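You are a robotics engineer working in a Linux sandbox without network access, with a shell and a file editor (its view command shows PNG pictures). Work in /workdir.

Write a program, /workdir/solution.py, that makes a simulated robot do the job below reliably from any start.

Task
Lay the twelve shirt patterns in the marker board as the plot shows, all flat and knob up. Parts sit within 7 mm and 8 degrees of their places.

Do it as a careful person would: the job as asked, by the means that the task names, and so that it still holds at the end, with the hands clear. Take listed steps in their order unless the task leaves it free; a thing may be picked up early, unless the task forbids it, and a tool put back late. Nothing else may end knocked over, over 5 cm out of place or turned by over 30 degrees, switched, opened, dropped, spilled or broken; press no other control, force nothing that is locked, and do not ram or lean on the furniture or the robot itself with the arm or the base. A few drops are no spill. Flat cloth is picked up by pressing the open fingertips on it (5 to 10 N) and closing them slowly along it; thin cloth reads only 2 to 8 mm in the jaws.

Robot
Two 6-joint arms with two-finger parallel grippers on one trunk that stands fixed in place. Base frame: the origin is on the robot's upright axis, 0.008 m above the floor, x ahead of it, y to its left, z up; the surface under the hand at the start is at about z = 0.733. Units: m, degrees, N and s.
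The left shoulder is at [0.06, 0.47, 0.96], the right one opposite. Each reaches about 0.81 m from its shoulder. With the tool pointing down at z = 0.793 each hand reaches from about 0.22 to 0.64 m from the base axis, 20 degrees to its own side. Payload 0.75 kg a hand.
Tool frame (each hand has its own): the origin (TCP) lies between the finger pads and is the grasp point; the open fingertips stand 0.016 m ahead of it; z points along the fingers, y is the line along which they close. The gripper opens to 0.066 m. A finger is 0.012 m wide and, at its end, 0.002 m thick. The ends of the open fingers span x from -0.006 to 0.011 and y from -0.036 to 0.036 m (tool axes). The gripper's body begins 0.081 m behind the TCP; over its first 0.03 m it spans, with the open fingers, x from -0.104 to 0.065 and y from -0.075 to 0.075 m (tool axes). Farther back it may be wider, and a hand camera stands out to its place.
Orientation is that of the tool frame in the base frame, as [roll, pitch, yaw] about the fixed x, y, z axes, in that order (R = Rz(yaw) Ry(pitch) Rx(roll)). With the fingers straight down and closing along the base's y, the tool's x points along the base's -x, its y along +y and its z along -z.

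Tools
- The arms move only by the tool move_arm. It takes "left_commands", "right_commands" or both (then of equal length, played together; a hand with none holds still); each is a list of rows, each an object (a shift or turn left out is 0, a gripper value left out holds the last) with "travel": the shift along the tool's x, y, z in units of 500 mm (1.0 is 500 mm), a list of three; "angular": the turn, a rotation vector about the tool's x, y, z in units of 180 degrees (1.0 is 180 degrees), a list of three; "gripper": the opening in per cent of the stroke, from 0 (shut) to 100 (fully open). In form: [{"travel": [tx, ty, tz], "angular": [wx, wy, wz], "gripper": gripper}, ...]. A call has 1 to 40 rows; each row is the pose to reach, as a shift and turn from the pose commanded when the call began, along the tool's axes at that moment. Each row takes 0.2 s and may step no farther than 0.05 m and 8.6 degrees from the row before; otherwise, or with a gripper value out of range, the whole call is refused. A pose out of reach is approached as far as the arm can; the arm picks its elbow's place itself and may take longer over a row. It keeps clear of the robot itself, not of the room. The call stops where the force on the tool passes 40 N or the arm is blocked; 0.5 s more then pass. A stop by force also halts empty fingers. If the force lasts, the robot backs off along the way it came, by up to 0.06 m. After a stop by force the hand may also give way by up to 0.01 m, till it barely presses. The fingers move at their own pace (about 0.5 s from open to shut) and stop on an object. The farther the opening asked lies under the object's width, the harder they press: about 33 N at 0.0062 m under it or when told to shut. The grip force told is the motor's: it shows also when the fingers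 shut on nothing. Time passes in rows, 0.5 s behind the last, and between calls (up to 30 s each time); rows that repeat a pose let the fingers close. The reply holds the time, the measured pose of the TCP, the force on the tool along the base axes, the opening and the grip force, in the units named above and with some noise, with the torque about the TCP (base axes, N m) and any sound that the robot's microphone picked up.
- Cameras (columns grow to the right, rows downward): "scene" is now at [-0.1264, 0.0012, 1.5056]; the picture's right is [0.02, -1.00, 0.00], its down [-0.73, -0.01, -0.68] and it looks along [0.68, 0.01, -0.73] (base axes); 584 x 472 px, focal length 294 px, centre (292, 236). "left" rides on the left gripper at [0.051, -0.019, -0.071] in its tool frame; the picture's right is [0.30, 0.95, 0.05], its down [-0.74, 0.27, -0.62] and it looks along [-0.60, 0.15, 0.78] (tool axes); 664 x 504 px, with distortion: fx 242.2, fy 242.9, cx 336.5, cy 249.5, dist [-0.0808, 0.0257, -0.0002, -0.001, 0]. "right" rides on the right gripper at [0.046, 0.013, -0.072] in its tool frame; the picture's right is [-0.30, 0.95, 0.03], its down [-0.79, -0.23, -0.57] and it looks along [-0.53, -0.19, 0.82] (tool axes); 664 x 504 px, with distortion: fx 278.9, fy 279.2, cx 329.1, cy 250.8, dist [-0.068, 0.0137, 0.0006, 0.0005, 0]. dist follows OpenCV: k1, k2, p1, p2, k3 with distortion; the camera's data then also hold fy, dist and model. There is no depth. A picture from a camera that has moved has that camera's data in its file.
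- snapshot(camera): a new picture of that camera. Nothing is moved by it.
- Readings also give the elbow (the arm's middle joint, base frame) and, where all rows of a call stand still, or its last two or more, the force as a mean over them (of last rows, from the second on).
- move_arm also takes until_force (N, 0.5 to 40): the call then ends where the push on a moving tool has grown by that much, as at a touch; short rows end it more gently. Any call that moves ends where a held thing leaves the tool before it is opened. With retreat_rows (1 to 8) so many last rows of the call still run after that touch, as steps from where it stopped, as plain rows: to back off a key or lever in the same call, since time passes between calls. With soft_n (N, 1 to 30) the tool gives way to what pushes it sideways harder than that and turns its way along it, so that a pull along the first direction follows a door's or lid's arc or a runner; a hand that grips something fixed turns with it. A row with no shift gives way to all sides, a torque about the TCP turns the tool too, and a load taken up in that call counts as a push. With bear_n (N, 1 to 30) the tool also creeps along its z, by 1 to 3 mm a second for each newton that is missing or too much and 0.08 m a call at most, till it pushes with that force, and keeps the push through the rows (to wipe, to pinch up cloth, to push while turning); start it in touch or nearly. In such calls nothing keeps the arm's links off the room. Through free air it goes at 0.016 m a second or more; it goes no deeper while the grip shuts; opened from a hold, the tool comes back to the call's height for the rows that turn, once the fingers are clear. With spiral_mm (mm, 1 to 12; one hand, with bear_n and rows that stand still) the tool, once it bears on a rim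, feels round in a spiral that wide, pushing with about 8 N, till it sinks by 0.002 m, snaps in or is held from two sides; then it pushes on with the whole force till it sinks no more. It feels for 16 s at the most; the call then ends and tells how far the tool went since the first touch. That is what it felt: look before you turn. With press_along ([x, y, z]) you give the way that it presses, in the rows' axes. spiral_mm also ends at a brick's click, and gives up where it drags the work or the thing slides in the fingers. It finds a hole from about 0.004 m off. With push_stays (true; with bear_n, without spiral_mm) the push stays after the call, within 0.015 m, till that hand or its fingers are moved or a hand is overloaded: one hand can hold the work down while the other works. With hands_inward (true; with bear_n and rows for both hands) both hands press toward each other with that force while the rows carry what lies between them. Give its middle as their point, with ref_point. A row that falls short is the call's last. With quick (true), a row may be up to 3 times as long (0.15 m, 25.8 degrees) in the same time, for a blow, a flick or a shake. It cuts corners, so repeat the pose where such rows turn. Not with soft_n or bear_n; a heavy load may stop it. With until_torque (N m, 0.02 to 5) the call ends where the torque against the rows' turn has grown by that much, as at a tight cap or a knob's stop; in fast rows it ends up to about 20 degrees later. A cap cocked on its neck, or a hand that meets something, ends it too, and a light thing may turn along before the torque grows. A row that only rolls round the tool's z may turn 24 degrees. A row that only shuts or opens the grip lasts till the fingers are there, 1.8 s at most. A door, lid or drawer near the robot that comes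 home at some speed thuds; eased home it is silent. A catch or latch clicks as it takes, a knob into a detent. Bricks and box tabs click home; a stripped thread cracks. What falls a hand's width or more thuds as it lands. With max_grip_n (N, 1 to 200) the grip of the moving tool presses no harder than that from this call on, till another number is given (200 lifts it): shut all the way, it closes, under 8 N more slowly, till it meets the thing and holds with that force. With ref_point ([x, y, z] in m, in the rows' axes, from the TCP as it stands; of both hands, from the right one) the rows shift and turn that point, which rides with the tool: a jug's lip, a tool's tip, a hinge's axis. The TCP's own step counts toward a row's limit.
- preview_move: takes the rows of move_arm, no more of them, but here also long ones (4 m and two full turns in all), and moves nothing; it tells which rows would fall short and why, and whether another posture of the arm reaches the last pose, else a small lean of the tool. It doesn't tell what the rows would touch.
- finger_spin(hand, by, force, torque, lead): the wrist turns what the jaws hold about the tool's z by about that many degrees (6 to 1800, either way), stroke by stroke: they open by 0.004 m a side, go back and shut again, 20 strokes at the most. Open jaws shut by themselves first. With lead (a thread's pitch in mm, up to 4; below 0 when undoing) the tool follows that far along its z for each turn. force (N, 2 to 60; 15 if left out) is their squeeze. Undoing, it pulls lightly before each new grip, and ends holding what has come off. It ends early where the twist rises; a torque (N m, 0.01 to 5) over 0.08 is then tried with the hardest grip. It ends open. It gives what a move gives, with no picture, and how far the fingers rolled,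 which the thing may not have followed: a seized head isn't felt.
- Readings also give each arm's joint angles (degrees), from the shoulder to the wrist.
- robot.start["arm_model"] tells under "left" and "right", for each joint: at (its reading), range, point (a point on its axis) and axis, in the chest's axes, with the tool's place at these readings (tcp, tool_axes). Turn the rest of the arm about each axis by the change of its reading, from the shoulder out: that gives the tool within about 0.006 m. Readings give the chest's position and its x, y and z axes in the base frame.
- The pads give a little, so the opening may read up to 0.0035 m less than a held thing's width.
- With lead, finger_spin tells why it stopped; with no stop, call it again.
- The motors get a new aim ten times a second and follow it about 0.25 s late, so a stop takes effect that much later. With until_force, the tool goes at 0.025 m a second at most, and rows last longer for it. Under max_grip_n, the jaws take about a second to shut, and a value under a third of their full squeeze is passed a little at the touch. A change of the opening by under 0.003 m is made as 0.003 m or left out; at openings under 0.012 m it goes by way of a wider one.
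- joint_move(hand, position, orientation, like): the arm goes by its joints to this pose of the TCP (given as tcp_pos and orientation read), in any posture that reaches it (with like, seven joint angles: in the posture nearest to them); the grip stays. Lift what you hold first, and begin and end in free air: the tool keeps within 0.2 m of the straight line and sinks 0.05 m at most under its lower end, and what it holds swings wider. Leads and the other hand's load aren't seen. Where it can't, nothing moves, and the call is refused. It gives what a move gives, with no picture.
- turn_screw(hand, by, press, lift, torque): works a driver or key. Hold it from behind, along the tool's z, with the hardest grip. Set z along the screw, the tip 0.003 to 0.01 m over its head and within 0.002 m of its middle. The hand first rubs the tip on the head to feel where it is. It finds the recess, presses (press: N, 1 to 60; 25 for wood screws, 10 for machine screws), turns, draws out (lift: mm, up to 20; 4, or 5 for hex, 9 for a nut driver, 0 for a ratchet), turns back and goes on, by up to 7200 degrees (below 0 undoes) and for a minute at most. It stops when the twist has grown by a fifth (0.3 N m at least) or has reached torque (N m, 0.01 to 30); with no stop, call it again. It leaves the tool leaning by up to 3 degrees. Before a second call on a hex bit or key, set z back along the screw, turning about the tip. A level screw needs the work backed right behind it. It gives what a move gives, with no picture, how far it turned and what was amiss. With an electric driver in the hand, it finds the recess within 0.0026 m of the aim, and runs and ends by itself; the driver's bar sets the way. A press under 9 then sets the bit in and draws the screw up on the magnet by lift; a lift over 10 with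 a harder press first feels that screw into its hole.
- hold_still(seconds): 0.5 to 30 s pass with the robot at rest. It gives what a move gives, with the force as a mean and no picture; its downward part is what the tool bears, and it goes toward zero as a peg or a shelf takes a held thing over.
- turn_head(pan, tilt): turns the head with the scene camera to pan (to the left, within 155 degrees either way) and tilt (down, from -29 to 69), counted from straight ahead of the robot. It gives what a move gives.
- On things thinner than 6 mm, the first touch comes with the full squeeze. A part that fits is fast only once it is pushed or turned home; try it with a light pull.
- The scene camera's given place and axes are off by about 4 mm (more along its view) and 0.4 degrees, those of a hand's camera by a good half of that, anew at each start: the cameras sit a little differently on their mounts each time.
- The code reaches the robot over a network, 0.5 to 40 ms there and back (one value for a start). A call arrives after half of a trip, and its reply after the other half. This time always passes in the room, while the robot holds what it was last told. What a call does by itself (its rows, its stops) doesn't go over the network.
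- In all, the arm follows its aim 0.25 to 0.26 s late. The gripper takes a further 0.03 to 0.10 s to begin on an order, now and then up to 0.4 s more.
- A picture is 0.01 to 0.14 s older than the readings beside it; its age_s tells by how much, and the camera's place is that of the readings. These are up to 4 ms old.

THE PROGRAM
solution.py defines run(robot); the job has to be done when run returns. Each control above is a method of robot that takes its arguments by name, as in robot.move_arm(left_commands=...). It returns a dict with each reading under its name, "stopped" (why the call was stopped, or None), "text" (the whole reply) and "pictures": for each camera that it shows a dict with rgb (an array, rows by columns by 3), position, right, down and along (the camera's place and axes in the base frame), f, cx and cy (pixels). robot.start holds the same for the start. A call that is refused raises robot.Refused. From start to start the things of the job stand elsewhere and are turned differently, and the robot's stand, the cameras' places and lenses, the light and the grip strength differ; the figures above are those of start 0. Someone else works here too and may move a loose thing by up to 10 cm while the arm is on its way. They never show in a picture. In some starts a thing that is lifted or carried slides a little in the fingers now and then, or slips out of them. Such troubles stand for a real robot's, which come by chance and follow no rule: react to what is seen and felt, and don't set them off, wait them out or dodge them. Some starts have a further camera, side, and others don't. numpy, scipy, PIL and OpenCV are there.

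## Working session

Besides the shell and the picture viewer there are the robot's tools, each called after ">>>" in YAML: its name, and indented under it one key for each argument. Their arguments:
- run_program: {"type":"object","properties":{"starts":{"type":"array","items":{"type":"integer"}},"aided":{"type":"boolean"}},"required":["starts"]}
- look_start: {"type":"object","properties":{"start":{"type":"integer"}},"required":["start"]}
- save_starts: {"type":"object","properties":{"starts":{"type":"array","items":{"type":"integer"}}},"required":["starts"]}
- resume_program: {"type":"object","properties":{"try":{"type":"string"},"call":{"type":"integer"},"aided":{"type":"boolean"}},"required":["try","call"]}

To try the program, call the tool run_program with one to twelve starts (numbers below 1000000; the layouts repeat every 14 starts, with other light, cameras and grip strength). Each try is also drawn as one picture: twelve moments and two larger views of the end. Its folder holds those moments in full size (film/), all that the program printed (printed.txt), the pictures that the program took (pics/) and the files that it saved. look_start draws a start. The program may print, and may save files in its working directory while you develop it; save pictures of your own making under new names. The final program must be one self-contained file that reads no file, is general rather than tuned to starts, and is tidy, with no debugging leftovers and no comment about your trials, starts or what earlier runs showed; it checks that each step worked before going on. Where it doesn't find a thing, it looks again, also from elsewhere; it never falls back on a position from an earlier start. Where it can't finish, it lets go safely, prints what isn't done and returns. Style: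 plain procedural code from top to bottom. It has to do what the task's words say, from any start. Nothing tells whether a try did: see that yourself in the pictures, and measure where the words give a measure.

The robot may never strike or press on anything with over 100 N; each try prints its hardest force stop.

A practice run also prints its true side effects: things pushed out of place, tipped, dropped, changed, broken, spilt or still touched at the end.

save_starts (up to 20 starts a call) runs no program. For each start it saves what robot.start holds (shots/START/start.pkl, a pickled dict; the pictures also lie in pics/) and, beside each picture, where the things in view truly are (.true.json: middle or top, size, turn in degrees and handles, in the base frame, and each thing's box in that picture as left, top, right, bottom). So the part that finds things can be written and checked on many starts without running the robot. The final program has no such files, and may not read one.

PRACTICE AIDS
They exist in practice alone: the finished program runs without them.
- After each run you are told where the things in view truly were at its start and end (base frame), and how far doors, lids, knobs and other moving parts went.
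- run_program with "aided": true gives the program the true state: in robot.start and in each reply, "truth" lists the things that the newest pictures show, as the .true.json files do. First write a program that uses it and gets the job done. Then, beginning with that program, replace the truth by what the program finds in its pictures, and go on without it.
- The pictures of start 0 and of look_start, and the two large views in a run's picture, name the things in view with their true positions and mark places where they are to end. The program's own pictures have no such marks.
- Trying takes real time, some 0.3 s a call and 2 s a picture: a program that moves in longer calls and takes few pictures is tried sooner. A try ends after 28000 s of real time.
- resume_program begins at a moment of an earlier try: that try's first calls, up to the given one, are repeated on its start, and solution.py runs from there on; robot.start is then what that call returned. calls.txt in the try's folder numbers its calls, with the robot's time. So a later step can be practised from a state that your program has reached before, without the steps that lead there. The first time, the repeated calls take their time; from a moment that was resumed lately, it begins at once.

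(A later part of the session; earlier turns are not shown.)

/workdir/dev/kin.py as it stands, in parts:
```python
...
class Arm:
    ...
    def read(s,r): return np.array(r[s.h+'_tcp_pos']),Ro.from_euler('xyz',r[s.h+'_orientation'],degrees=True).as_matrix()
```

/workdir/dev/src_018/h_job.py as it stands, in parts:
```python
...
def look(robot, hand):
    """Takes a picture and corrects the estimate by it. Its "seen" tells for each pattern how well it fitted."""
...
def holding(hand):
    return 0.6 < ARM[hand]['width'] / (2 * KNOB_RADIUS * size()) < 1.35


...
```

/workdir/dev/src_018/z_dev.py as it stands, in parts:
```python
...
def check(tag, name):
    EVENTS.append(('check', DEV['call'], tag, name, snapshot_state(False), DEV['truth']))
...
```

```bash
cd /workdir; sed -n 1200,1510p solution.py
```

```text
    for name in FOUND:
        loosen(name, slack(0.5, 0.7, 0.3, 0.8) if name in HELD else doubt(0.15, 0.2))
    shot['seen'] = {'board': fit(shot, 'board', 0.7)}
    for name in sorted(FOUND, key=lambda name: (name not in HELD, list(KIND).index(name))):
        shot['seen'][name] = follow(shot, name)
    return shot


def look_at(robot, hand, point, distance, yaw=0):
    """Looks down from about that far on a point of the table, or as close to it as the arm gets, with the hand
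    at about that yaw."""
    for aim in np.linspace(point, (0.42, 0.25 * SIDES[hand]), 15):
        poses = frame([*aim, table()]) @ pointing(YAWS, LEANS[:, None], (0.02 - 0.3 * distance, 0, distance))
        strains = strain(hand, poses)
        if strains.min() < 0.7:
            break
    cost = 3 * strains + (LEANS[:, None] / (25 * DEG)) ** 2 + wrapped(YAWS - yaw) ** 2
    make_way(robot, hand)
    travel(robot, hand, poses[np.unravel_index(cost.argmin(), cost.shape)], WIDE)
    return look(robot, hand)


def overview(robot):
    """A picture from the head that shows the board and the plot, or None."""
    for pan, tilt in (0, 47), (12, 52), (-12, 42):
        robot.turn_head(pan=pan, tilt=tilt)
        shot = take_picture(robot, 'scene')
        if find_board(shot) and find_card(shot):
            return shot
    return None


def calibrate(robot, hand):
    """Finds how the camera sits from the fingertips, and the arm's errors from views of the board."""
    board, fingers, views = body_pose('board')[:2, 3], False, 0
    for yaw, distance in ((-30, 0.2), (30, 0.17), (70, 0.12), (-90, 0.17),
                          (-140, 0.12), (-45, 0.09), (0, 0.22), (-60, 0.15)):
        shot = look_at(robot, hand, board, distance, yaw * SIDES[hand] * DEG)
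        fingers = fit(shot, hand, 0.7) or fingers
        views += bool(shot['seen']['board'])
        if fingers and views >= 6:
            break
    return bool(fingers) and views >= 4


def study_plot(robot, hand, margin):
    """Reads the places from where the hand's camera sees the plot largest, with that margin to the fingers."""
    spots = [CARD['pose'][:3, 3] + (x, y, z) for x in np.arange(-0.45, -0.16, 0.04)
             for y in np.arange(-0.15, 0.16, 0.05) for z in np.arange(0, 0.25, 0.05)]
    poses = frame(spots)[:, None, None] @ pointing(np.arange(-40, 41, 10) * DEG, np.c_[0:71:7] * DEG, (0, 0, 0))
    poses = poses[strain(hand, poses) < 0.3]
    rim = apply(CARD['pose'], at_height(along(SQUARE * (CARD['half'] + margin), 0.03)[0], 0))
    shot = take_picture(robot, hand)
    pixels = project(shot, apply(np.linalg.inv(poses @ ARM[hand]['mount']), rim))
    extent = np.ptp(pixels, axis=1).min(1) * (sample(shot['open'], pixels).min(1) > 0.99)
    if extent.max() > 0:
        make_way(robot, hand)
        travel(robot, hand, poses[extent.argmax()], WIDE)
        PLACES.update(read_plot(look(robot, hand)) or {})
    return bool(PLACES)


def nearer_hand(point):
    return 'left' if point[1] > 0 else 'right'


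def examine(robot, name, point):
    """Looks at a point from four sides, to find the pattern there on whatever face it lies."""
    shots = [note_clues(look_at(robot, nearer_hand(point), point, 0.11, yaw * DEG), name)
             for yaw in (-135, -45, 45, 135)]
    pose, (colour, brass, outline) = match_anyhow(shots, name, point)
    least_colour, least_shape = (0.3, 0.73) if name == 'yoke' else (0.5, 0.6)
    points = solid(name, pose)
    on_frame = over_board(points, FRAME_WIDTH - 2 * MM) & ~over_board(points, 2 * MM)
    resting = -5 * MM < np.min(points[:, 2] - ground_under(points) - on_frame * FRAME_TOP) < 8 * MM
    apart = all(length((body_pose(other) - pose)[:3, 3]) > 0.01 for other in FOUND)
    if resting and apart and colour > least_colour and outline + 0.2 * brass > least_shape:
        set_pose(name, pose, doubt(1.5, 2, 1.5, 5))
        if toppled(name) or fit(shots[-1], name, 0.6) != 0:
            FOUND.add(name)
            ASLANT.add(name)


def toppled(name):
    return body_pose(name)[2, 2] < np.cos(50 * DEG)


def search(robot, name):
    """Looks over the table for a lost pattern, first where it last was. From the third round on, or if it may
    not lie flat, all that has its colour is examined. Returns whether it is found."""
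    last, examined = body_pose(name)[:2, 3], []
    spots = apply(body_pose('board'), at_height(np.vstack(grid([-0.45, -0.2, 0.2, 0.45], [-0.1, 0.15])), 0))[:, :2]
    spots = [last] * 2 * int(on_table(last)) + sorted(spots, key=lambda spot: length(spot - last))
    for index, spot in enumerate(4 * spots):
        if name in FOUND:
            break
        sweep, step = divmod(index, len(spots))
        shot = look_at(robot, nearer_hand(spot), spot, (0.17, 0.2, 0.12, 0.17)[sweep], wrapped(2.5 * (sweep + step)))
        for lost in sorted(set(KIND) - FOUND - ASLANT, key=lambda other: (other != name, other)):
            find_pattern(shot, lost)
        points = [patch.mean(0)[:2] for patch in patches(shot, name) if name in ASLANT or sweep >= 2]
        for point in sorted(points, key=lambda point: length(point - last)):
            if name not in FOUND and sum(length(point - other) < 0.025 for other in examined) < 2:
                examined.append(point)
                examine(robot, name, point)
    return name in FOUND


# ---------------------------------------------------------------- picking and laying

def holding(hand):
    return 0.6 < ARM[hand]['width'] / (2 * KNOB_RADIUS * size()) < 1.35


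def let_go(robot, name):
    """Opens the fingers off the knob, draws them straight up, and looks whether the pattern lies flat."""
    hand, pose = HELD[name][0], body_pose(name)
    del HELD[name]
    set_pose(name, lying_flat(pose), doubt(1.5, 2, 2, 5))
    if not holding(hand):
        print('The %s slipped out of the fingers.' % name)
        lose(name)
        return
    set_opening(robot, hand, OFF_KNOB)
    for rise, opening in (0.022, None), (0.035, WIDE):
        move(robot, hand, raised(tool_pose(hand), rise), opening)
        shot = look(robot, hand)
    rim, flat = footprint(name), lying_flat(body_pose(name))
    ASLANT.add(name)
    if rim[:, 2].max() < flat[2, 3] + 2.5 * MM or free_ground(name)(along(rim, MM)[0]).min() > 1.5 * MM:
        ASLANT.discard(name)
        set_pose(name, flat, doubt(1.5, 2))
    if follow(shot, name) == 0:
        lose(name)


def pick(robot, name, hand, grasp):
    """Takes the pattern by its knob. Returns False if it isn't where the plan had it, or didn't come along."""
    planned, tool = footprint(name), body_pose(name) @ grasp
    viewpoint = raised(tool, 0.08) if tool[2, 0] > 0.1 else tool @ frame((-0.015, 0, -0.08))
    make_way(robot, hand)
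    if strain(hand, tool, name) > HOPELESS or not travel(robot, hand, viewpoint, WIDE):
        return False
    if name not in ASLANT:
        FOUND.discard(name)
        find_pattern(look(robot, hand), name)
    elif look(robot, hand)['seen'][name] == 0:
        lose(name)
    if name not in FOUND:
        return False
    if KIND[name] == 'cuff' and length(footprint(name) - planned).min() > 0.03:
        set_pose(name, body_pose(name) @ turned(np.pi), doubt(1, 2))
    if length(footprint(name) - planned).max() > 0.015:
        return False
    for height, tolerance in (0.022, 2 * MM), (0, MM):
        expected = body_pose(name)
        if not (move(robot, hand, raised(expected @ grasp, height + MM), AROUND_KNOB)
                and settle(robot, hand, raised(expected @ grasp, height), PAD[None], tolerance)):
            return False
        if look(robot, hand)['seen'][name] == 0:
            lose(name)
        if name not in FOUND or length((body_pose(name) - expected)[:3, 3]) > 5 * MM:
            return False
    set_opening(robot, hand, SHUT)
    if not holding(hand):
        set_opening(robot, hand, AROUND_KNOB)
        lose(name)
        return False
    note_grip(name, hand)
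    move(robot, hand, clear_above(tool_pose(hand)))
    return still_held(robot, name)


def still_held(robot, name):
    """Looks how the pattern sits in the fingers, if it does."""
    hand = HELD[name][0]
    seen = holding(hand) and look(robot, hand)['seen'][name] != 0
    return seen


def bring(robot, name, pose, tolerance, free=True):
    """Settles the held pattern at a pose."""
    grip = in_hand(name)
    return settle(robot, HELD[name][0], pose @ np.linalg.inv(grip), footprint(name, grip), tolerance, free)


def carry(robot, name, pose):
    """Takes the held pattern to above a pose, in a second go if the arm is stopped."""
    hand = HELD[name][0]
    return any(holding(hand) and travel(robot, hand, pose @ np.linalg.inv(in_hand(name))) for _ in range(2))


def put_down(robot, name, pose):
    """Sets the held pattern down at a pose, or where it is if the arm can't get there."""
    if not carry(robot, name, pose):
        pose = lying_flat(body_pose(name))
    for height, tolerance in (8 * MM, 3 * MM), (0, 1.5 * MM):
        if still_held(robot, name) or holding(HELD[name][0]):
            bring(robot, name, raised(pose, height), tolerance, free=height > 0)


def lay(robot, name):
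    """Lowers the held pattern at its place and slides it up to its neighbours. Returns whether it got there."""
    hand = HELD[name][0]
    if KIND[name] == 'cuff':
        either = PLACES[name] @ turned(np.array([0, np.pi]))
        tools = np.array([from_board(place) for place in either]) @ np.linalg.inv(in_hand(name))
        PLACES[name] = either[strain(hand, tools, name).argmin()]
    if not carry(robot, name, from_board(PLACES[name])):
        return False
    for height, tolerance in (24 * MM, 2 * MM), (9 * MM, 1.2 * MM), (7.5 * MM, 0.85 * MM):
        if not still_held(robot, name):
            return False
        entry, final, gap = packing(name)
        if not bring(robot, name, raised(from_board(entry), height), max(tolerance, 0.35 * gap)):
            return False
    move(robot, hand, raised(from_board(entry), 0.7 * MM) @ np.linalg.inv(in_hand(name)), free=False)
    still_held(robot, name)
    bring(robot, name, raised(from_board(entry), 0.7 * MM), 1.5 * MM, free=False)
    bring(robot, name, raised(from_board(final), 0.5 * MM), 0.8 * MM, free=False)
    for other in FOUND - {name}:
        loosen(other, doubt(0.7, 1))
    still_held(robot, name)
    return True


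def set_upright(robot, name, failed):
    """Takes a toppled pattern to free ground and tips it toward its foot. It has to be found anew after that."""
    hand, grip, opening, end = plan_righting(name, failed)
    failed.append((hand, grip))
    lose(name)
    make_way(robot, hand)
    before = grip @ frame((0, 0, -0.025))
    if not (travel(robot, hand, before, opening) and settle(robot, hand, before, PAD[None], 1.5 * MM)):
        return
    settle(robot, hand, grip, PAD[None], MM, free=False)
    set_opening(robot, hand, SHUT)
    for step, goal in (move, raised(grip, 0.08)), (travel, raised(end, 0.06)), (move, raised(end, 4 * MM)), (move, end):
        if ARM[hand]['width'] > 2 * MM:
            step(robot, hand, goal)
    set_pose(name, frame(apply(tool_pose(hand), PAD[None])[0]), doubt(10, 90))
    set_opening(robot, hand, opening)
    move(robot, hand, tool_pose(hand) @ frame((0, 0, -0.025)))


def handle(robot, name):
    """Moves one pattern to its place, with as many grips as that takes."""
    failed = []
    for _ in range(10):
        if not search(robot, name) or in_place(name) or (blocked(name) and not over_board(footprint(name)).any()):
            return
        if toppled(name):
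            set_upright(robot, name, failed)
            continue
        hand, grasp, rest = plan_move(name, failed)
        origin = body_pose(name)
        if not (pick(robot, name, hand, grasp) and (rest is not None or lay(robot, name))):
            failed.append((hand, origin @ grasp))
            rest = origin
        if name in HELD:
            if rest is not None:
                put_down(robot, name, rest)
            let_go(robot, name)


def inspect(robot):
    """Looks at the board from several sides. A pattern that doesn't show where it should be counts as lost."""
    unseen = set(FOUND)
    for hand, yaw in ('left', -30), ('left', -140), ('left', 50), ('right', 30), ('right', 140), ('right', -50):
        shot = look_at(robot, hand, body_pose('board')[:2, 3], 0.13, yaw * DEG)
        unseen -= {name for name, share in shot['seen'].items() if share}
        if not any(in_place(name) for name in unseen):
            break
    FOUND.difference_update(unseen)


def run(robot):
    load_arms(robot.start)
    for hand in ARM:
        jump(robot, hand, parking_pose(hand))
    scene = overview(robot)
    if scene is None:
        print('Not done: the marker board and the plot were not found.')
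        return
    if not (calibrate(robot, 'right') and calibrate(robot, 'left')):
        print('Not done: the hands could not be calibrated on the board.')
        return
    find_card(scene)
    if not any(study_plot(robot, hand, margin) for margin in (0.025, 0.045, 0.015) for hand in ARM):
        print('Not done: the plot could not be read.')
        return
    for name in KIND:
        find_pattern(scene, name)
    for name in KIND:
        search(robot, name)
    order = sorted(KIND, key=lambda name: -apply(PLACES[name], at_height(OUTLINE[name], 0)).mean(0) @ [0.8, 1, 0])
    for _ in range(4):
        for name in order:
            handle(robot, name)
        inspect(robot)
        left = [name for name in order if not in_place(name)]
        if not left:
            break
    for hand in ARM:
        park(robot, hand)
    print('Not done: %s not in place.' % ', '.join(left) if left else 'All twelve patterns lie flat in their places.')
```

```bash
cd /workdir/dev; grep -n -A8 'def still_held' src/h_job.py
```

```text
grep: src/h_job.py: No such file or directory
```

```bash
cd /workdir; ls . dev | head -100; cat dev/build.py; grep -rn -A8 'def still_held' src/h_job.py
```

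```text
.:
dev
pics
runs
shots
solution.py
src
start0

dev:
a.png
allfits.pkl
build.py
cal0.pkl
cal0b.pkl
cal3.pkl
cal3b.pkl
core.py
cs.pkl
deck.pkl
ed.py
exam.pkl
exam_res.pkl
final_018.py
finger.pkl
fingerviews.pkl
hs.py
kin.py
lg.py
lib0.py
lib1.py
lib2.py
lib3.py
m_a.png
m_b.png
m_c.png
mont.py
mosaic.pkl
mosaic.png
mt.py
o1.txt
o2.txt
ov0
ov11
ov2
ov5
plotviews.pkl
pv.py
res.py
rp.py
src_011
src_012
src_015
src_018
state0.pkl
state11.pkl
state2.pkl
state5.pkl
t1.py
t10.py
t11.py
t2.py
t3.py
t4.py
t5.py
t6.py
t7.py
t8.py
t9.py
topples.pkl
u1.py
u10.py
u11.py
u12.py
u13.py
u14.py
u15.py
u2.py
u3.py
u4.py
u5.py
u6.py
u7.py
u8.py
u9.py
v1.py
v10.py
v11.py
v12.py
v13.py
v14.py
v15.py
v16.py
v2.py
v3.py
v4.py
v5.py
v6.py
v7.py
import glob,sys,re
final=len(sys.argv)>1 and sys.argv[1]=='final'
s=''.join(open(f).read() for f in sorted(glob.glob('/workdir/src/[a-y]_*.py' if final else '/workdir/src/[a-z]_*.py')))
if final: s=re.sub(r'\n{4,}','\n\n\n',''.join(l for l in s.splitlines(True) if not l.rstrip().endswith('# DEV')))
else: s+=''.join(open(f).read() for f in sys.argv[1:])
compile(s,'s','exec'); open('/workdir/solution.py','w').write(s); print(len(s.splitlines()),'lines')
197:def still_held(robot, name):
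198-    """Looks how the pattern sits in the fingers, if it does."""
199-    hand = HELD[name][0]
200-    seen = holding(hand) and look(robot, hand)['seen'][name] != 0
201-    check('held', name)  # DEV
202-    return seen
203-
204-
205-def bring(robot, name, pose, tolerance, free=True):
```

```bash
cd /workdir; python3 - <<'E'
p='src/h_job.py'; s=open(p).read()
s=s.replace("""    seen = holding(hand) and look(robot, hand)['seen'][name] != 0
    check('held', name)  # DEV
    return seen
""","""    return holding(hand) and look(robot, hand)['seen'][name] != 0
""")
open(p,'w').write(s)
E
cd dev; python3 build.py final; cp ../solution.py final_022.py; rm -rf src_022; cp -r ../src src_022; python3 -m pyflakes ../solution.py 2>&1 | head; diff final_018.py ../solution.py
```

```text
1504 lines
python3.13: No module named pyflakes
823c823
< FINGER_BACKS = np.array([(x, y, 0.003) for x in (-0.005, 0.009) for y in (-0.018, 0.018)])
---
> FINGER_BACKS = np.array([(x, y, 0.003) for x in (-0.004, 0.0025, 0.009) for y in (-0.018, 0.018)])
867,869c867,869
<         knob = body_pose(other)[:3, 3]
<         beneath = np.maximum(beneath, (knob[2] + KNOB_TOP) * (length(body[..., :2] - knob[:2]) < 0.05))
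<         crowding += 2 * np.exp(-(length(apply(poses, FINGER_BACKS)[..., :2] - knob[:2]).min(-1) / 0.011) ** 2)
---
>         knob = raised(body_pose(other), KNOB_TOP)[:3, 3]
>         beneath = np.maximum(beneath, knob[2] * (length(body[..., :2] - knob[:2]) < 0.05))
>         crowding += 20 * np.exp(-length((apply(poses, FINGER_BACKS) - knob) * [1, 1, 0.4]).min(-1) / (4 * MM))
1376,1377c1376
<     seen = holding(hand) and look(robot, hand)['seen'][name] != 0
<     return seen
---
>     return holding(hand) and look(robot, hand)['seen'][name] != 0
```

>>> run_program:
  starts: [400,401,402,403,404,405,406,407,408,409,410,411]

```text
start 400: the program ran to its end; ended at 900 s after 540 calls; force stops 0; side effects: none; picture: runs/022_start400/film.png
truly, at the start (base frame, m): back pattern middle [0.67, 0.438, 0.747], turned 107.0 degrees; front pattern middle [0.401, 0.224, 0.747], turned -145.0 degrees; front pattern middle [0.369, -0.357, 0.747], turned -108.0 degrees; sleeve pattern middle [0.557, -0.27, 0.747], turned -56.0 degrees; sleeve pattern middle [0.25, -0.285, 0.747], turned 67.0 degrees; yoke pattern middle [0.263, 0.303, 0.747], turned 162.0 degrees; collar pattern middle [0.554, -0.39, 0.747], turned 142.0 degrees; collar stand pattern middle [0.404, -0.467, 0.747], turned -20.0 degrees; cuff pattern middle [0.502, 0.416, 0.747], turned -37.0 degrees; cuff pattern middle [0.39, 0.313, 0.747], turned -78.0 degrees; pocket pattern middle [0.574, 0.21, 0.747], turned -89.0 degrees; pocket pattern middle [0.32, 0.472, 0.747], turned -75.0 degrees
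truly, at the end (base frame, m): back pattern middle [0.366, 0.064, 0.757], turned -93.0 degrees; front pattern middle [0.458, 0.058, 0.757], turned -93.0 degrees; front pattern middle [0.52, 0.055, 0.757], turned 87.0 degrees; sleeve pattern middle [0.421, -0.071, 0.757], turned 87.0 degrees; sleeve pattern middle [0.344, -0.067, 0.757], turned -93.0 degrees; yoke pattern middle [0.477, -0.062, 0.757], turned -93.0 degrees; collar pattern middle [0.499, -0.064, 0.757], turned -93.0 degrees; collar stand pattern middle [0.515, -0.063, 0.757], turned -93.0 degrees; cuff pattern middle [0.531, -0.094, 0.757], turned 87.0 degrees; cuff pattern middle [0.535, -0.046, 0.757], turned 87.0 degrees; pocket pattern middle [0.469, -0.12, 0.757], turned -93.0 degrees; pocket pattern middle [0.499, -0.121, 0.757], turned -93.0 degrees
All twelve patterns lie flat in their places.

start 401: the program ran to its end; ended at 1019 s after 629 calls; force stops 0; side effects: none; picture: runs/022_start401/film.png
truly, at the start (base frame, m): back pattern middle [0.715, 0.326, 0.743], turned 6.0 degrees; front pattern middle [0.29, -0.264, 0.743], turned 99.0 degrees; front pattern middle [0.312, -0.508, 0.743], turned 60.0 degrees; sleeve pattern middle [0.417, 0.219, 0.743], turned 60.0 degrees; sleeve pattern middle [0.42, -0.269, 0.743], turned 83.0 degrees; yoke pattern middle [0.271, 0.032, 0.743], turned 80.0 degrees; collar pattern middle [0.517, -0.422, 0.743], turned 24.0 degrees; collar stand pattern middle [0.496, -0.497, 0.743], turned -2.0 degrees; cuff pattern middle [0.623, 0.091, 0.743], turned 80.0 degrees; cuff pattern middle [0.312, 0.137, 0.743], turned -70.0 degrees; pocket pattern middle [0.366, 0.47, 0.743], turned -100.0 degrees; pocket pattern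 middle [0.322, 0.242, 0.743], turned 76.0 degrees
truly, at the end (base frame, m): back pattern middle [0.395, 0.02, 0.752], turned -92.0 degrees; front pattern middle [0.485, 0.018, 0.752], turned -92.0 degrees; front pattern middle [0.546, 0.015, 0.752], turned 88.0 degrees; sleeve pattern middle [0.376, -0.111, 0.752], turned -91.0 degrees; sleeve pattern middle [0.452, -0.112, 0.752], turned 88.0 degrees; yoke pattern middle [0.506, -0.102, 0.752], turned -92.0 degrees; collar pattern middle [0.527, -0.103, 0.752], turned -92.0 degrees; collar stand pattern middle [0.542, -0.104, 0.752], turned -92.0 degrees; cuff pattern middle [0.561, -0.135, 0.752], turned -93.0 degrees; cuff pattern middle [0.565, -0.083, 0.752], turned -92.0 degrees; pocket pattern middle [0.497, -0.159, 0.752], turned -91.0 degrees; pocket pattern middle [0.534, -0.161, 0.752], turned -92.0 degrees
All twelve patterns lie flat in their places.

start 402: the program ran to its end; ended at 844 s after 529 calls; force stops 0; side effects: none; picture: runs/022_start402/film.png
truly, at the start (base frame, m): back pattern middle [0.639, 0.413, 0.741], turned 52.0 degrees; front pattern middle [0.306, -0.43, 0.741], turned 95.0 degrees; front pattern middle [0.485, -0.467, 0.741], turned -11.0 degrees; sleeve pattern middle [0.413, 0.33, 0.741], turned 171.0 degrees; sleeve pattern middle [0.383, -0.232, 0.741], turned -177.0 degrees; yoke pattern middle [0.651, -0.216, 0.741], turned -23.0 degrees; collar pattern middle [0.632, -0.365, 0.741], turned -179.0 degrees; collar stand pattern middle [0.315, 0.277, 0.741], turned 95.0 degrees; cuff pattern middle [0.614, 0.171, 0.741], turned 36.0 degrees; cuff pattern middle [0.329, 0.454, 0.741], turned 86.0 degrees; pocket pattern middle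 [0.249, 0.31, 0.741], turned 19.0 degrees; pocket pattern middle [0.271, 0.432, 0.741], turned -148.0 degrees
truly, at the end (base frame, m): back pattern middle [0.366, 0.077, 0.751], turned -85.0 degrees; front pattern middle [0.459, 0.087, 0.751], turned -85.0 degrees; front pattern middle [0.523, 0.09, 0.751], turned 95.0 degrees; sleeve pattern middle [0.363, -0.06, 0.751], turned -86.0 degrees; sleeve pattern middle [0.441, -0.052, 0.751], turned 95.0 degrees; yoke pattern middle [0.496, -0.035, 0.751], turned -87.0 degrees; collar pattern middle [0.518, -0.031, 0.751], turned -85.0 degrees; collar stand pattern middle [0.536, -0.03, 0.751], turned -86.0 degrees; cuff pattern middle [0.552, -0.007, 0.751], turned 95.0 degrees; cuff pattern middle [0.555, -0.06, 0.751], turned 94.0 degrees; pocket pattern middle [0.529, -0.092, 0.751], turned -86.0 degrees; pocket pattern middle [0.496, -0.095, 0.751], turned -85.0 degrees
All twelve patterns lie flat in their places.

start 403: the program ran to its end; ended at 875 s after 524 calls; force stops 0; side effects: none; picture: runs/022_start403/film.png
truly, at the start (base frame, m): back pattern middle [0.587, 0.395, 0.74], turned 164.0 degrees; front pattern middle [0.386, 0.328, 0.74], turned 97.0 degrees; front pattern middle [0.345, -0.171, 0.74], turned 104.0 degrees; sleeve pattern middle [0.388, -0.392, 0.74], turned -138.0 degrees; sleeve pattern middle [0.474, -0.158, 0.74], turned 147.0 degrees; yoke pattern middle [0.645, -0.136, 0.74], turned -67.0 degrees; collar pattern middle [0.299, 0.368, 0.74], turned 98.0 degrees; collar stand pattern middle [0.718, -0.355, 0.74], turned -68.0 degrees; cuff pattern middle [0.667, 0.207, 0.74], turned -27.0 degrees; cuff pattern middle [0.473, 0.654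, 0.74], turned -117.0 degrees; pocket pattern middle [0.346, 0.468, 0.74], turned -102.0 degrees; pocket pattern middle [0.425, 0.444, 0.74], turned -65.0 degrees
truly, at the end (base frame, m): back pattern middle [0.417, 0.149, 0.75], turned -88.0 degrees; front pattern middle [0.511, 0.153, 0.75], turned -88.0 degrees; front pattern middle [0.575, 0.155, 0.75], turned 92.0 degrees; sleeve pattern middle [0.404, 0.01, 0.75], turned -88.0 degrees; sleeve pattern middle [0.484, 0.014, 0.75], turned 92.0 degrees; yoke pattern middle [0.542, 0.029, 0.75], turned -88.0 degrees; collar pattern middle [0.563, 0.029, 0.75], turned -88.0 degrees; collar stand pattern middle [0.581, 0.033, 0.75], turned -89.0 degrees; cuff pattern middle [0.602, 0.002, 0.75], turned -88.0 degrees; cuff pattern middle [0.6, 0.055, 0.75], turned 91.0 degrees; pocket pattern middle [0.573, -0.03, 0.75], turned -88.0 degrees; pocket pattern middle [0.54, -0.032, 0.75], turned -88.0 degrees
All twelve patterns lie flat in their places.

start 404: the program ran to its end; ended at 816 s after 477 calls; force stops 0; side effects: none; picture: runs/022_start404/film.png
truly, at the start (base frame, m): back pattern middle [0.311, -0.44, 0.741], turned 66.0 degrees; front pattern middle [0.342, 0.31, 0.741], turned -81.0 degrees; front pattern middle [0.269, -0.186, 0.741], turned 92.0 degrees; sleeve pattern middle [0.465, 0.339, 0.741], turned -85.0 degrees; sleeve pattern middle [0.464, -0.209, 0.741], turned -104.0 degrees; yoke pattern middle [0.574, -0.345, 0.741], turned -141.0 degrees; collar pattern middle [0.393, -0.298, 0.741], turned -154.0 degrees; collar stand pattern middle [0.232, 0.523, 0.741], turned 16.0 degrees; cuff pattern middle [0.695, 0.363, 0.741], turned -139.0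 degrees; cuff pattern middle [0.429, 0.442, 0.741], turned 175.0 degrees; pocket pattern middle [0.229, 0.402, 0.741], turned 59.0 degrees; pocket pattern middle [0.463, 0.576, 0.741], turned 112.0 degrees; marker plot middle [0.722, 0.02, 0.859], turned -88.0 degrees
truly, at the end (base frame, m): back pattern middle [0.337, 0.106, 0.751], turned -89.0 degrees; front pattern middle [0.427, 0.105, 0.751], turned -89.0 degrees; front pattern middle [0.492, 0.108, 0.751], turned 91.0 degrees; sleeve pattern middle [0.402, -0.025, 0.751], turned 92.0 degrees; sleeve pattern middle [0.327, -0.028, 0.751], turned -89.0 degrees; yoke pattern middle [0.456, -0.013, 0.751], turned -89.0 degrees; collar pattern middle [0.477, -0.01, 0.751], turned -89.0 degrees; collar stand pattern middle [0.496, -0.012, 0.751], turned -89.0 degrees; cuff pattern middle [0.515, 0.008, 0.751], turned -89.0 degrees; cuff pattern middle [0.516, -0.04, 0.751], turned -89.0 degrees; pocket pattern middle [0.454, -0.073, 0.751], turned -89.0 degrees; pocket pattern middle [0.488, -0.072, 0.751], turned -88.0 degrees; overlock thread cone middle [0.472, -0.791, 0.792], turned -89.0 degrees
All twelve patterns lie flat in their places.

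start 405: the program ran to its end; ended at 2365 s after 1791 calls; force stops 0; side effects: none; picture: runs/022_start405/film.png
truly, at the start (base frame, m): back pattern middle [0.558, 0.294, 0.746], turned -142.0 degrees; front pattern middle [0.242, -0.185, 0.746], turned -94.0 degrees; front pattern middle [0.416, 0.307, 0.746], turned 76.0 degrees; sleeve pattern middle [0.539, -0.272, 0.746], turned 94.0 degrees; sleeve pattern middle [0.412, -0.208, 0.746], turned -71.0 degrees; yoke pattern middle [0.471, -0.451, 0.746], turned -84.0 degrees; collar pattern middle [0.387, -0.395, 0.746], turned 28.0 degrees; collar stand pattern middle [0.243, 0.242, 0.746], turned -75.0 degrees; cuff pattern middle [0.386, 0.495, 0.746], turned 70.0 degrees; cuff pattern middle [0.312, 0.378, 0.746], turned 134.0 degrees; pocket pattern middle [0.496, 0.516, 0.746], turned 44.0 degrees; pocket pattern middle [0.347, 0.426, 0.746], turned 66.0 degrees; marker plot middle [0.723, -0.045, 0.866], turned -86.0 degrees
truly, at the end (base frame, m): back pattern middle [0.344, 0.118, 0.76], turned -94.0 degrees; front pattern middle [0.441, 0.113, 0.757], turned -94.0 degrees; front pattern middle [0.511, 0.11, 0.757], turned 86.0 degrees; sleeve pattern middle [0.404, -0.024, 0.757], turned 86.0 degrees; sleeve pattern middle [0.323, -0.019, 0.757], turned -95.0 degrees; yoke pattern middle [0.462, -0.014, 0.757], turned -93.0 degrees; collar pattern middle [0.484, -0.016, 0.757], turned -93.0 degrees; collar stand pattern middle [0.503, -0.015, 0.757], turned -94.0 degrees; cuff pattern middle [0.526, 0.005, 0.757], turned -94.0 degrees; cuff pattern middle [0.523, -0.049, 0.757], turned -94.0 degrees; pocket pattern middle [0.457, -0.074, 0.757], turned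 -93.0 degrees; pocket pattern middle [0.49, -0.076, 0.757], turned -93.0 degrees; overlock thread cone middle [0.411, -0.786, 0.791], turned -94.0 degrees; cone dish middle [0.317, -0.781, 0.745], turned -94.0 degrees
The back slipped out of the fingers.
The back slipped out of the fingers.
Not done: back not in place.

start 406: the program ran to its end; ended at 750 s after 453 calls; force stops 0; side effects: none; picture: runs/022_start406/film.png
truly, at the start (base frame, m): back pattern middle [0.524, 0.354, 0.742], turned -51.0 degrees; front pattern middle [0.236, -0.344, 0.742], turned -92.0 degrees; front pattern middle [0.57, -0.176, 0.742], turned -123.0 degrees; sleeve pattern middle [0.367, 0.337, 0.742], turned 97.0 degrees; sleeve pattern middle [0.35, -0.142, 0.742], turned 122.0 degrees; yoke pattern middle [0.274, 0.138, 0.742], turned -94.0 degrees; collar pattern middle [0.436, -0.407, 0.742], turned 104.0 degrees; collar stand pattern middle [0.494, -0.37, 0.742], turned -68.0 degrees; cuff pattern middle [0.627, 0.483, 0.742], turned -100.0 degrees; cuff pattern middle [0.276, 0.374, 0.742], turned 92.0 degrees; pocket pattern middle [0.425, 0.436, 0.742], turned 65.0 degrees; pocket pattern middle [0.301, 0.467, 0.742], turned -178.0 degrees
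truly, at the end (base frame, m): back pattern middle [0.378, 0.124, 0.751], turned -95.0 degrees; front pattern middle [0.466, 0.113, 0.751], turned -94.0 degrees; front pattern middle [0.526, 0.108, 0.751], turned 85.0 degrees; sleeve pattern middle [0.352, -0.006, 0.751], turned -95.0 degrees; sleeve pattern middle [0.425, -0.008, 0.751], turned 85.0 degrees; yoke pattern middle [0.479, -0.002, 0.751], turned -95.0 degrees; collar pattern middle [0.502, -0.006, 0.751], turned -95.0 degrees; collar stand pattern middle [0.517, -0.006, 0.751], turned -95.0 degrees; cuff pattern middle [0.532, -0.037, 0.751], turned -95.0 degrees; cuff pattern middle [0.536, 0.012, 0.751], turned -95.0 degrees; pocket pattern middle [0.47, -0.061, 0.751], turned -95.0 degrees; pocket pattern middle [0.502, -0.062, 0.751], turned -94.0 degrees; overlock thread cone middle [0.413, -0.78, 0.791], turned -95.0 degrees; cone dish middle [0.32, -0.773, 0.742], turned -95.0 degrees
All twelve patterns lie flat in their places.

start 407: the program ran to its end; ended at 988 s after 580 calls; force stops 0; side effects: none; picture: runs/022_start407/film.png
truly, at the start (base frame, m): back pattern middle [0.49, 0.304, 0.742], turned 95.0 degrees; front pattern middle [0.361, -0.322, 0.742], turned 126.0 degrees; front pattern middle [0.303, 0.197, 0.742], turned 70.0 degrees; sleeve pattern middle [0.598, -0.27, 0.742], turned -103.0 degrees; sleeve pattern middle [0.485, -0.238, 0.742], turned -69.0 degrees; yoke pattern middle [0.522, -0.477, 0.742], turned 38.0 degrees; collar pattern middle [0.345, 0.323, 0.742], turned -4.0 degrees; collar stand pattern middle [0.777, -0.437, 0.742], turned 177.0 degrees; cuff pattern middle [0.37, 0.451, 0.742], turned 154.0 degrees; cuff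 pattern middle [0.456, 0.433, 0.742], turned 124.0 degrees; pocket pattern middle [0.292, 0.368, 0.742], turned 88.0 degrees; pocket pattern middle [0.305, -0.028, 0.742], turned 66.0 degrees; marker plot middle [0.771, 0.017, 0.863], turned -84.0 degrees
truly, at the end (base frame, m): back pattern middle [0.403, 0.017, 0.751], turned -83.0 degrees; front pattern middle [0.491, 0.027, 0.751], turned -82.0 degrees; front pattern middle [0.551, 0.034, 0.751], turned 97.0 degrees; sleeve pattern middle [0.481, -0.103, 0.751], turned 97.0 degrees; sleeve pattern middle [0.408, -0.113, 0.751], turned -83.0 degrees; yoke pattern middle [0.531, -0.083, 0.751], turned -83.0 degrees; collar pattern middle [0.551, -0.082, 0.751], turned -83.0 degrees; collar stand pattern middle [0.568, -0.078, 0.751], turned -83.0 degrees; cuff pattern middle [0.59, -0.106, 0.751], turned 96.0 degrees; cuff pattern middle [0.582, -0.057, 0.751], turned 97.0 degrees; pocket pattern middle [0.565, -0.139, 0.751], turned -83.0 degrees; pocket pattern middle [0.533, -0.139, 0.751], turned -83.0 degrees
All twelve patterns lie flat in their places.

start 408: the program ran to its end; ended at 933 s after 586 calls; force stops 0; side effects: none; picture: runs/022_start408/film.png
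truly, at the start (base frame, m): back pattern middle [0.592, -0.238, 0.745], turned 21.0 degrees; front pattern middle [0.325, -0.309, 0.745], turned -55.0 degrees; front pattern middle [0.316, 0.176, 0.745], turned 13.0 degrees; sleeve pattern middle [0.481, 0.294, 0.745], turned 22.0 degrees; sleeve pattern middle [0.46, -0.291, 0.745], turned -92.0 degrees; yoke pattern middle [0.222, 0.307, 0.745], turned 73.0 degrees; collar pattern middle [0.48, -0.4, 0.745], turned -151.0 degrees; collar stand pattern middle [0.751, -0.263, 0.745], turned 166.0 degrees; cuff pattern middle [0.2, 0.395, 0.745], turned 5.0 degrees; cuff pattern middle [0.422, 0.385, 0.745], turned 128.0 degrees; pocket pattern middle [0.251, 0.457, 0.745], turned 89.0 degrees; pocket pattern middle [0.562, 0.372, 0.745], turned -51.0 degrees; marker plot middle [0.771, 0.045, 0.865], turned -79.0 degrees
truly, at the end (base frame, m): back pattern middle [0.371, 0.035, 0.755], turned -82.0 degrees; front pattern middle [0.457, 0.046, 0.755], turned -82.0 degrees; front pattern middle [0.516, 0.056, 0.755], turned 98.0 degrees; sleeve pattern middle [0.449, -0.083, 0.755], turned 98.0 degrees; sleeve pattern middle [0.375, -0.094, 0.755], turned -82.0 degrees; yoke pattern middle [0.5, -0.062, 0.755], turned -82.0 degrees; collar pattern middle [0.521, -0.059, 0.755], turned -82.0 degrees; collar stand pattern middle [0.538, -0.059, 0.755], turned -81.0 degrees; cuff pattern middle [0.552, -0.037, 0.755], turned 98.0 degrees; cuff pattern middle [0.559, -0.085, 0.755], turned 98.0 degrees; pocket pattern middle [0.535, -0.118, 0.755], turned -82.0 degrees; pocket pattern middle [0.504, -0.121, 0.755], turned -82.0 degrees
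All twelve patterns lie flat in their places.

start 409: the program ran to its end; ended at 1063 s after 715 calls; force stops 0; side effects: none; picture: runs/022_start409/film.png
truly, at the start (base frame, m): back pattern middle [0.538, 0.431, 0.744], turned -163.0 degrees; front pattern middle [0.445, -0.177, 0.744], turned -98.0 degrees; front pattern middle [0.32, -0.191, 0.744], turned 103.0 degrees; sleeve pattern middle [0.327, 0.472, 0.744], turned 143.0 degrees; sleeve pattern middle [0.565, -0.345, 0.744], turned 36.0 degrees; yoke pattern middle [0.26, 0.282, 0.744], turned 109.0 degrees; collar pattern middle [0.412, -0.342, 0.744], turned 88.0 degrees; collar stand pattern middle [0.373, -0.367, 0.744], turned 94.0 degrees; cuff pattern middle [0.654, 0.493, 0.744], turned -100.0 degrees; cuff pattern middle [0.608, 0.193, 0.744], turned -96.0 degrees; pocket pattern middle [0.532, 0.307, 0.744], turned -93.0 degrees; pocket pattern middle [0.313, 0.285, 0.744], turned 18.0 degrees
truly, at the end (base frame, m): back pattern middle [0.36, 0.147, 0.754], turned -87.0 degrees; front pattern middle [0.457, 0.15, 0.754], turned -87.0 degrees; front pattern middle [0.526, 0.154, 0.754], turned 93.0 degrees; sleeve pattern middle [0.436, 0.008, 0.754], turned 93.0 degrees; sleeve pattern middle [0.353, 0.003, 0.754], turned -85.0 degrees; yoke pattern middle [0.494, 0.025, 0.754], turned -87.0 degrees; collar pattern middle [0.517, 0.025, 0.754], turned -87.0 degrees; collar stand pattern middle [0.536, 0.028, 0.754], turned -87.0 degrees; cuff pattern middle [0.557, -0.004, 0.754], turned -87.0 degrees; cuff pattern middle [0.554, 0.05, 0.754], turned -87.0 degrees; pocket pattern middle [0.526, -0.037, 0.754], turned -82.0 degrees; pocket pattern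 middle [0.489, -0.038, 0.754], turned -88.0 degrees; cone dish middle [0.433, -0.754, 0.742], turned -87.0 degrees; overlock thread cone middle [0.527, -0.749, 0.791], turned -87.0 degrees
All twelve patterns lie flat in their places.

start 410: the program ran to its end; ended at 1022 s after 609 calls; force stops 0; side effects: none; picture: runs/022_start410/film.png
truly, at the start (base frame, m): back pattern middle [0.683, 0.271, 0.743], turned 125.0 degrees; front pattern middle [0.557, -0.24, 0.743], turned -53.0 degrees; front pattern middle [0.518, 0.28, 0.743], turned 52.0 degrees; sleeve pattern middle [0.291, -0.235, 0.743], turned 88.0 degrees; sleeve pattern middle [0.41, -0.243, 0.743], turned -97.0 degrees; yoke pattern middle [0.384, -0.354, 0.743], turned 37.0 degrees; collar pattern middle [0.254, -0.409, 0.743], turned 61.0 degrees; collar stand pattern middle [0.323, 0.165, 0.743], turned 102.0 degrees; cuff pattern middle [0.575, 0.404, 0.743], turned -12.0 degrees; cuff pattern middle [0.373, 0.375, 0.743], turned -86.0 degrees; pocket pattern middle [0.37, 0.291, 0.743], turned -55.0 degrees; pocket pattern middle [0.416, 0.433, 0.743], turned -107.0 degrees
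truly, at the end (base frame, m): back pattern middle [0.431, 0.09, 0.752], turned -101.0 degrees; front pattern middle [0.518, 0.072, 0.752], turned -102.0 degrees; front pattern middle [0.577, 0.057, 0.752], turned 78.0 degrees; sleeve pattern middle [0.462, -0.05, 0.752], turned 78.0 degrees; sleeve pattern middle [0.388, -0.036, 0.752], turned -102.0 degrees; yoke pattern middle [0.518, -0.048, 0.752], turned -102.0 degrees; collar pattern middle [0.541, -0.051, 0.752], turned -102.0 degrees; collar stand pattern middle [0.556, -0.055, 0.752], turned -102.0 degrees; cuff pattern middle [0.566, -0.088, 0.752], turned -102.0 degrees; cuff pattern middle [0.577, -0.039, 0.752], turned -102.0 degrees; pocket pattern middle [0.5, -0.105, 0.752], turned -102.0 degrees; pocket pattern middle [0.531, -0.11, 0.752], turned -102.0 degrees; overlock thread cone middle [0.357, -0.811, 0.788], turned -102.0 degrees
All twelve patterns lie flat in their places.

start 411: the program ran to its end; ended at 807 s after 521 calls; force stops 0; side effects: none; picture: runs/022_start411/film.png
truly, at the start (base frame, m): back pattern middle [0.48, 0.337, 0.746], turned 115.0 degrees; front pattern middle [0.581, -0.323, 0.746], turned 78.0 degrees; front pattern middle [0.298, 0.14, 0.746], turned 10.0 degrees; sleeve pattern middle [0.318, -0.296, 0.746], turned 91.0 degrees; sleeve pattern middle [0.438, -0.404, 0.746], turned -96.0 degrees; yoke pattern middle [0.593, -0.467, 0.746], turned -21.0 degrees; collar pattern middle [0.261, 0.024, 0.746], turned 85.0 degrees; collar stand pattern middle [0.471, -0.573, 0.746], turned 89.0 degrees; cuff pattern middle [0.565, 0.124, 0.746], turned -103.0 degrees; cuff pattern middle [0.707, 0.196, 0.746], turned 131.0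 degrees; pocket pattern middle [0.494, 0.183, 0.746], turned -116.0 degrees; pocket pattern middle [0.293, 0.287, 0.746], turned 8.0 degrees
truly, at the end (base frame, m): back pattern middle [0.377, -0.018, 0.756], turned -88.0 degrees; front pattern middle [0.469, -0.016, 0.756], turned -89.0 degrees; front pattern middle [0.53, -0.013, 0.756], turned 92.0 degrees; sleeve pattern middle [0.444, -0.146, 0.756], turned 92.0 degrees; sleeve pattern middle [0.366, -0.152, 0.756], turned -88.0 degrees; yoke pattern middle [0.498, -0.133, 0.756], turned -88.0 degrees; collar pattern middle [0.521, -0.131, 0.756], turned -88.0 degrees; collar stand pattern middle [0.537, -0.13, 0.756], turned -88.0 degrees; cuff pattern middle [0.555, -0.162, 0.756], turned -88.0 degrees; cuff pattern middle [0.555, -0.112, 0.756], turned 92.0 degrees; pocket pattern middle [0.493, -0.192, 0.756], turned -88.0 degrees; pocket pattern middle [0.528, -0.189, 0.756], turned -88.0 degrees
All twelve patterns lie flat in their places.
```

View /workdir/runs/022_start405/film.png

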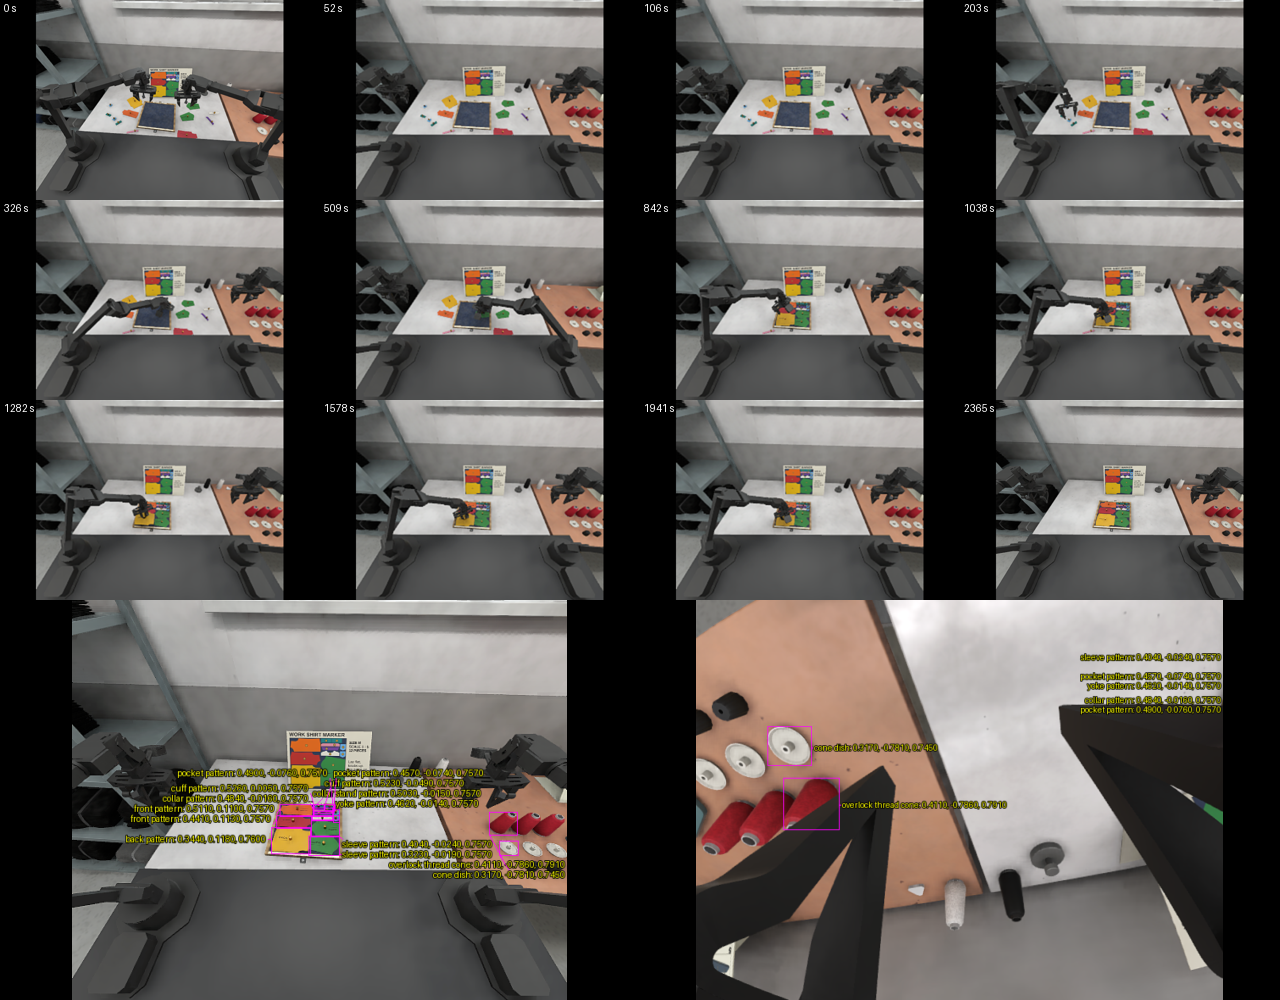

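```bash
cd /workdir; ls runs/022_start405 runs/022_start405/film; ls runs/022_start405/pics | wc -l; cat dev/pv.py; sed -n 1,5p runs/022_start405/calls.txt; cat dev/res.py; cat src/z_dev.py
```

```text
runs/022_start405:
calls.txt
film
film.png
pics
printed.txt
solution.py

runs/022_start405/film:
00_0s.png
01_52s.png
02_106s.png
03_203s.png
04_326s.png
05_509s.png
06_842s.png
07_1038s.png
08_1282s.png
09_1578s.png
10_1941s.png
11_2365s.png
1226
import sys,glob,cv2,json,numpy as np
d=sorted(glob.glob('/workdir/runs/*'+sys.argv[1]))[-1]; ims=[]
S=[int(l.split()[0]) for l in open(d+'/calls.txt') if 'snapshot' in l]
fs=sorted((f for f in glob.glob(d+'/pics/*.png') if '/000_' not in f),key=lambda f:int(f.split('/')[-1].split('_')[0])); print(len(S),len(fs))
R=list(map(int,sys.argv[2:]))
for c,f in zip(S,fs):
    if any(a<=c<=b for a,b in zip(R[::2],R[1::2])):
        im=cv2.resize(cv2.imread(f),(398,302))[:230]; cv2.putText(im,str(c),(5,16),0,.5,(0,255,255),1); ims.append(im)
        try: print(c,np.round(json.load(open(f[:-3]+'json'))['position'],3),end='; ')
        except Exception: pass
while len(ims)%4: ims.append(ims[0]*0)
cv2.imwrite('a.png',np.vstack([np.hstack(ims[i:i+4]) for i in range(0,len(ims),4)]))
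1 1.8 s joint_move
2 3.5 s joint_move
3 4.5 s turn_head
4 4.5 s snapshot
5 12.5 s move_arm
from lg import *
import base64,zlib
d,E=load(sys.argv[1]); e=[e for e in E if e[0]=='call' and e[5] and e[1]>=int(sys.argv[2])][0]; print('call',e[1])
open('x_resume.py','w').write('''

import base64, zlib
def real_run(robot):
    st = pickle.loads(zlib.decompress(base64.b64decode(%r)))
    MEAN[:] = st['MEAN']; COVARIANCE[:] = st['COV']
    for k in ('FOUND', 'ASLANT', 'HELD', 'WHITE', 'PLACES', 'CARD'): globals()[k].update(st[k])
    for h in ARM: ARM[h].update(st['ARM'][h]); take_picture(robot, h)
    for name in %r: handle(robot, name)
'''%(base64.b64encode(zlib.compress(pickle.dumps(e[5]))),sys.argv[3:]))
os.system('python3 build.py x_resume.py')


# ---- development wrapper
import pickle, time, traceback
EVENTS = []
DEV = {'call': 0, 'truth': None}
np.set_printoptions(precision=2, suppress=True, linewidth=220)
def fmt(a):
    return '%.2f' % a if isinstance(a, (float, np.floating)) else '[' + ' '.join('%.2f' % v for v in a.ravel()) + ']' if isinstance(a, np.ndarray) else str(a)
def flush():
    if FITS or FINDS:
        EVENTS.append(('fits', DEV['call'], [(f[0], f[1], f[2], f[3], [(t[0], None, t[2].astype('f4'), None, t[4].astype('f4')) for t in f[4]], f[5]) for f in FITS], list(FINDS), snapshot_state(False)))
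        FITS.clear(); FINDS.clear()
def snapshot_state(cov=True):
    return dict(MEAN=MEAN.copy(), COV=COVARIANCE.copy() if cov else None, FOUND=set(FOUND), ASLANT=set(ASLANT), HELD=dict(HELD), WHITE=dict(WHITE), PLACES=dict(PLACES), CARD=dict(CARD), ARM={h: {k: v for k, v in a.items() if k != 'shot'} for h, a in ARM.items()})
def note(*a, quiet=False):
    EVENTS.append(('note', DEV['call'], a, quiet))
def check(tag, name):
    EVENTS.append(('check', DEV['call'], tag, name, snapshot_state(False), DEV['truth']))
class Logged:
    def __init__(s, r): s.r = r; s.start = r.start; s.Refused = r.Refused
    def __getattr__(s, m):
        def call(**kw):
            flush(); DEV['call'] += 1
            st = snapshot_state() if m == 'snapshot' else None
            r = getattr(s.r, m)(**kw)
            d = {k: v for k, v in r.items() if k != 'pictures'}
            d['pictures'] = {c: {k: v for k, v in p.items() if k != 'rgb'} for c, p in r.get('pictures', {}).items()}
            if m == 'snapshot': DEV['truth'] = r.get('truth')
            EVENTS.append(('call', DEV['call'], m, kw, d, st))
            return r
        return call
real_run = run
def run(robot):
    t0 = time.process_time()
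    EVENTS.append(('start', 0, {k: v for k, v in robot.start.items() if k != 'pictures'}))
    r = Logged(robot)
    try:
        real_run(r)
    except Exception:
        print(traceback.format_exc()[-900:])
    r.snapshot(camera='scene'); check('end', None)
    print('calls', DEV['call'], 'cpu %.0f' % (time.process_time() - t0), '; '.join([' '.join(map(fmt, (e[1], *e[2]))).replace('True', 'T').replace('False', 'F') for e in EVENTS if e[0] == 'note' and e[2][0].isupper()][:12]))
    pickle.dump(EVENTS, open('log.pkl', 'wb'))
```

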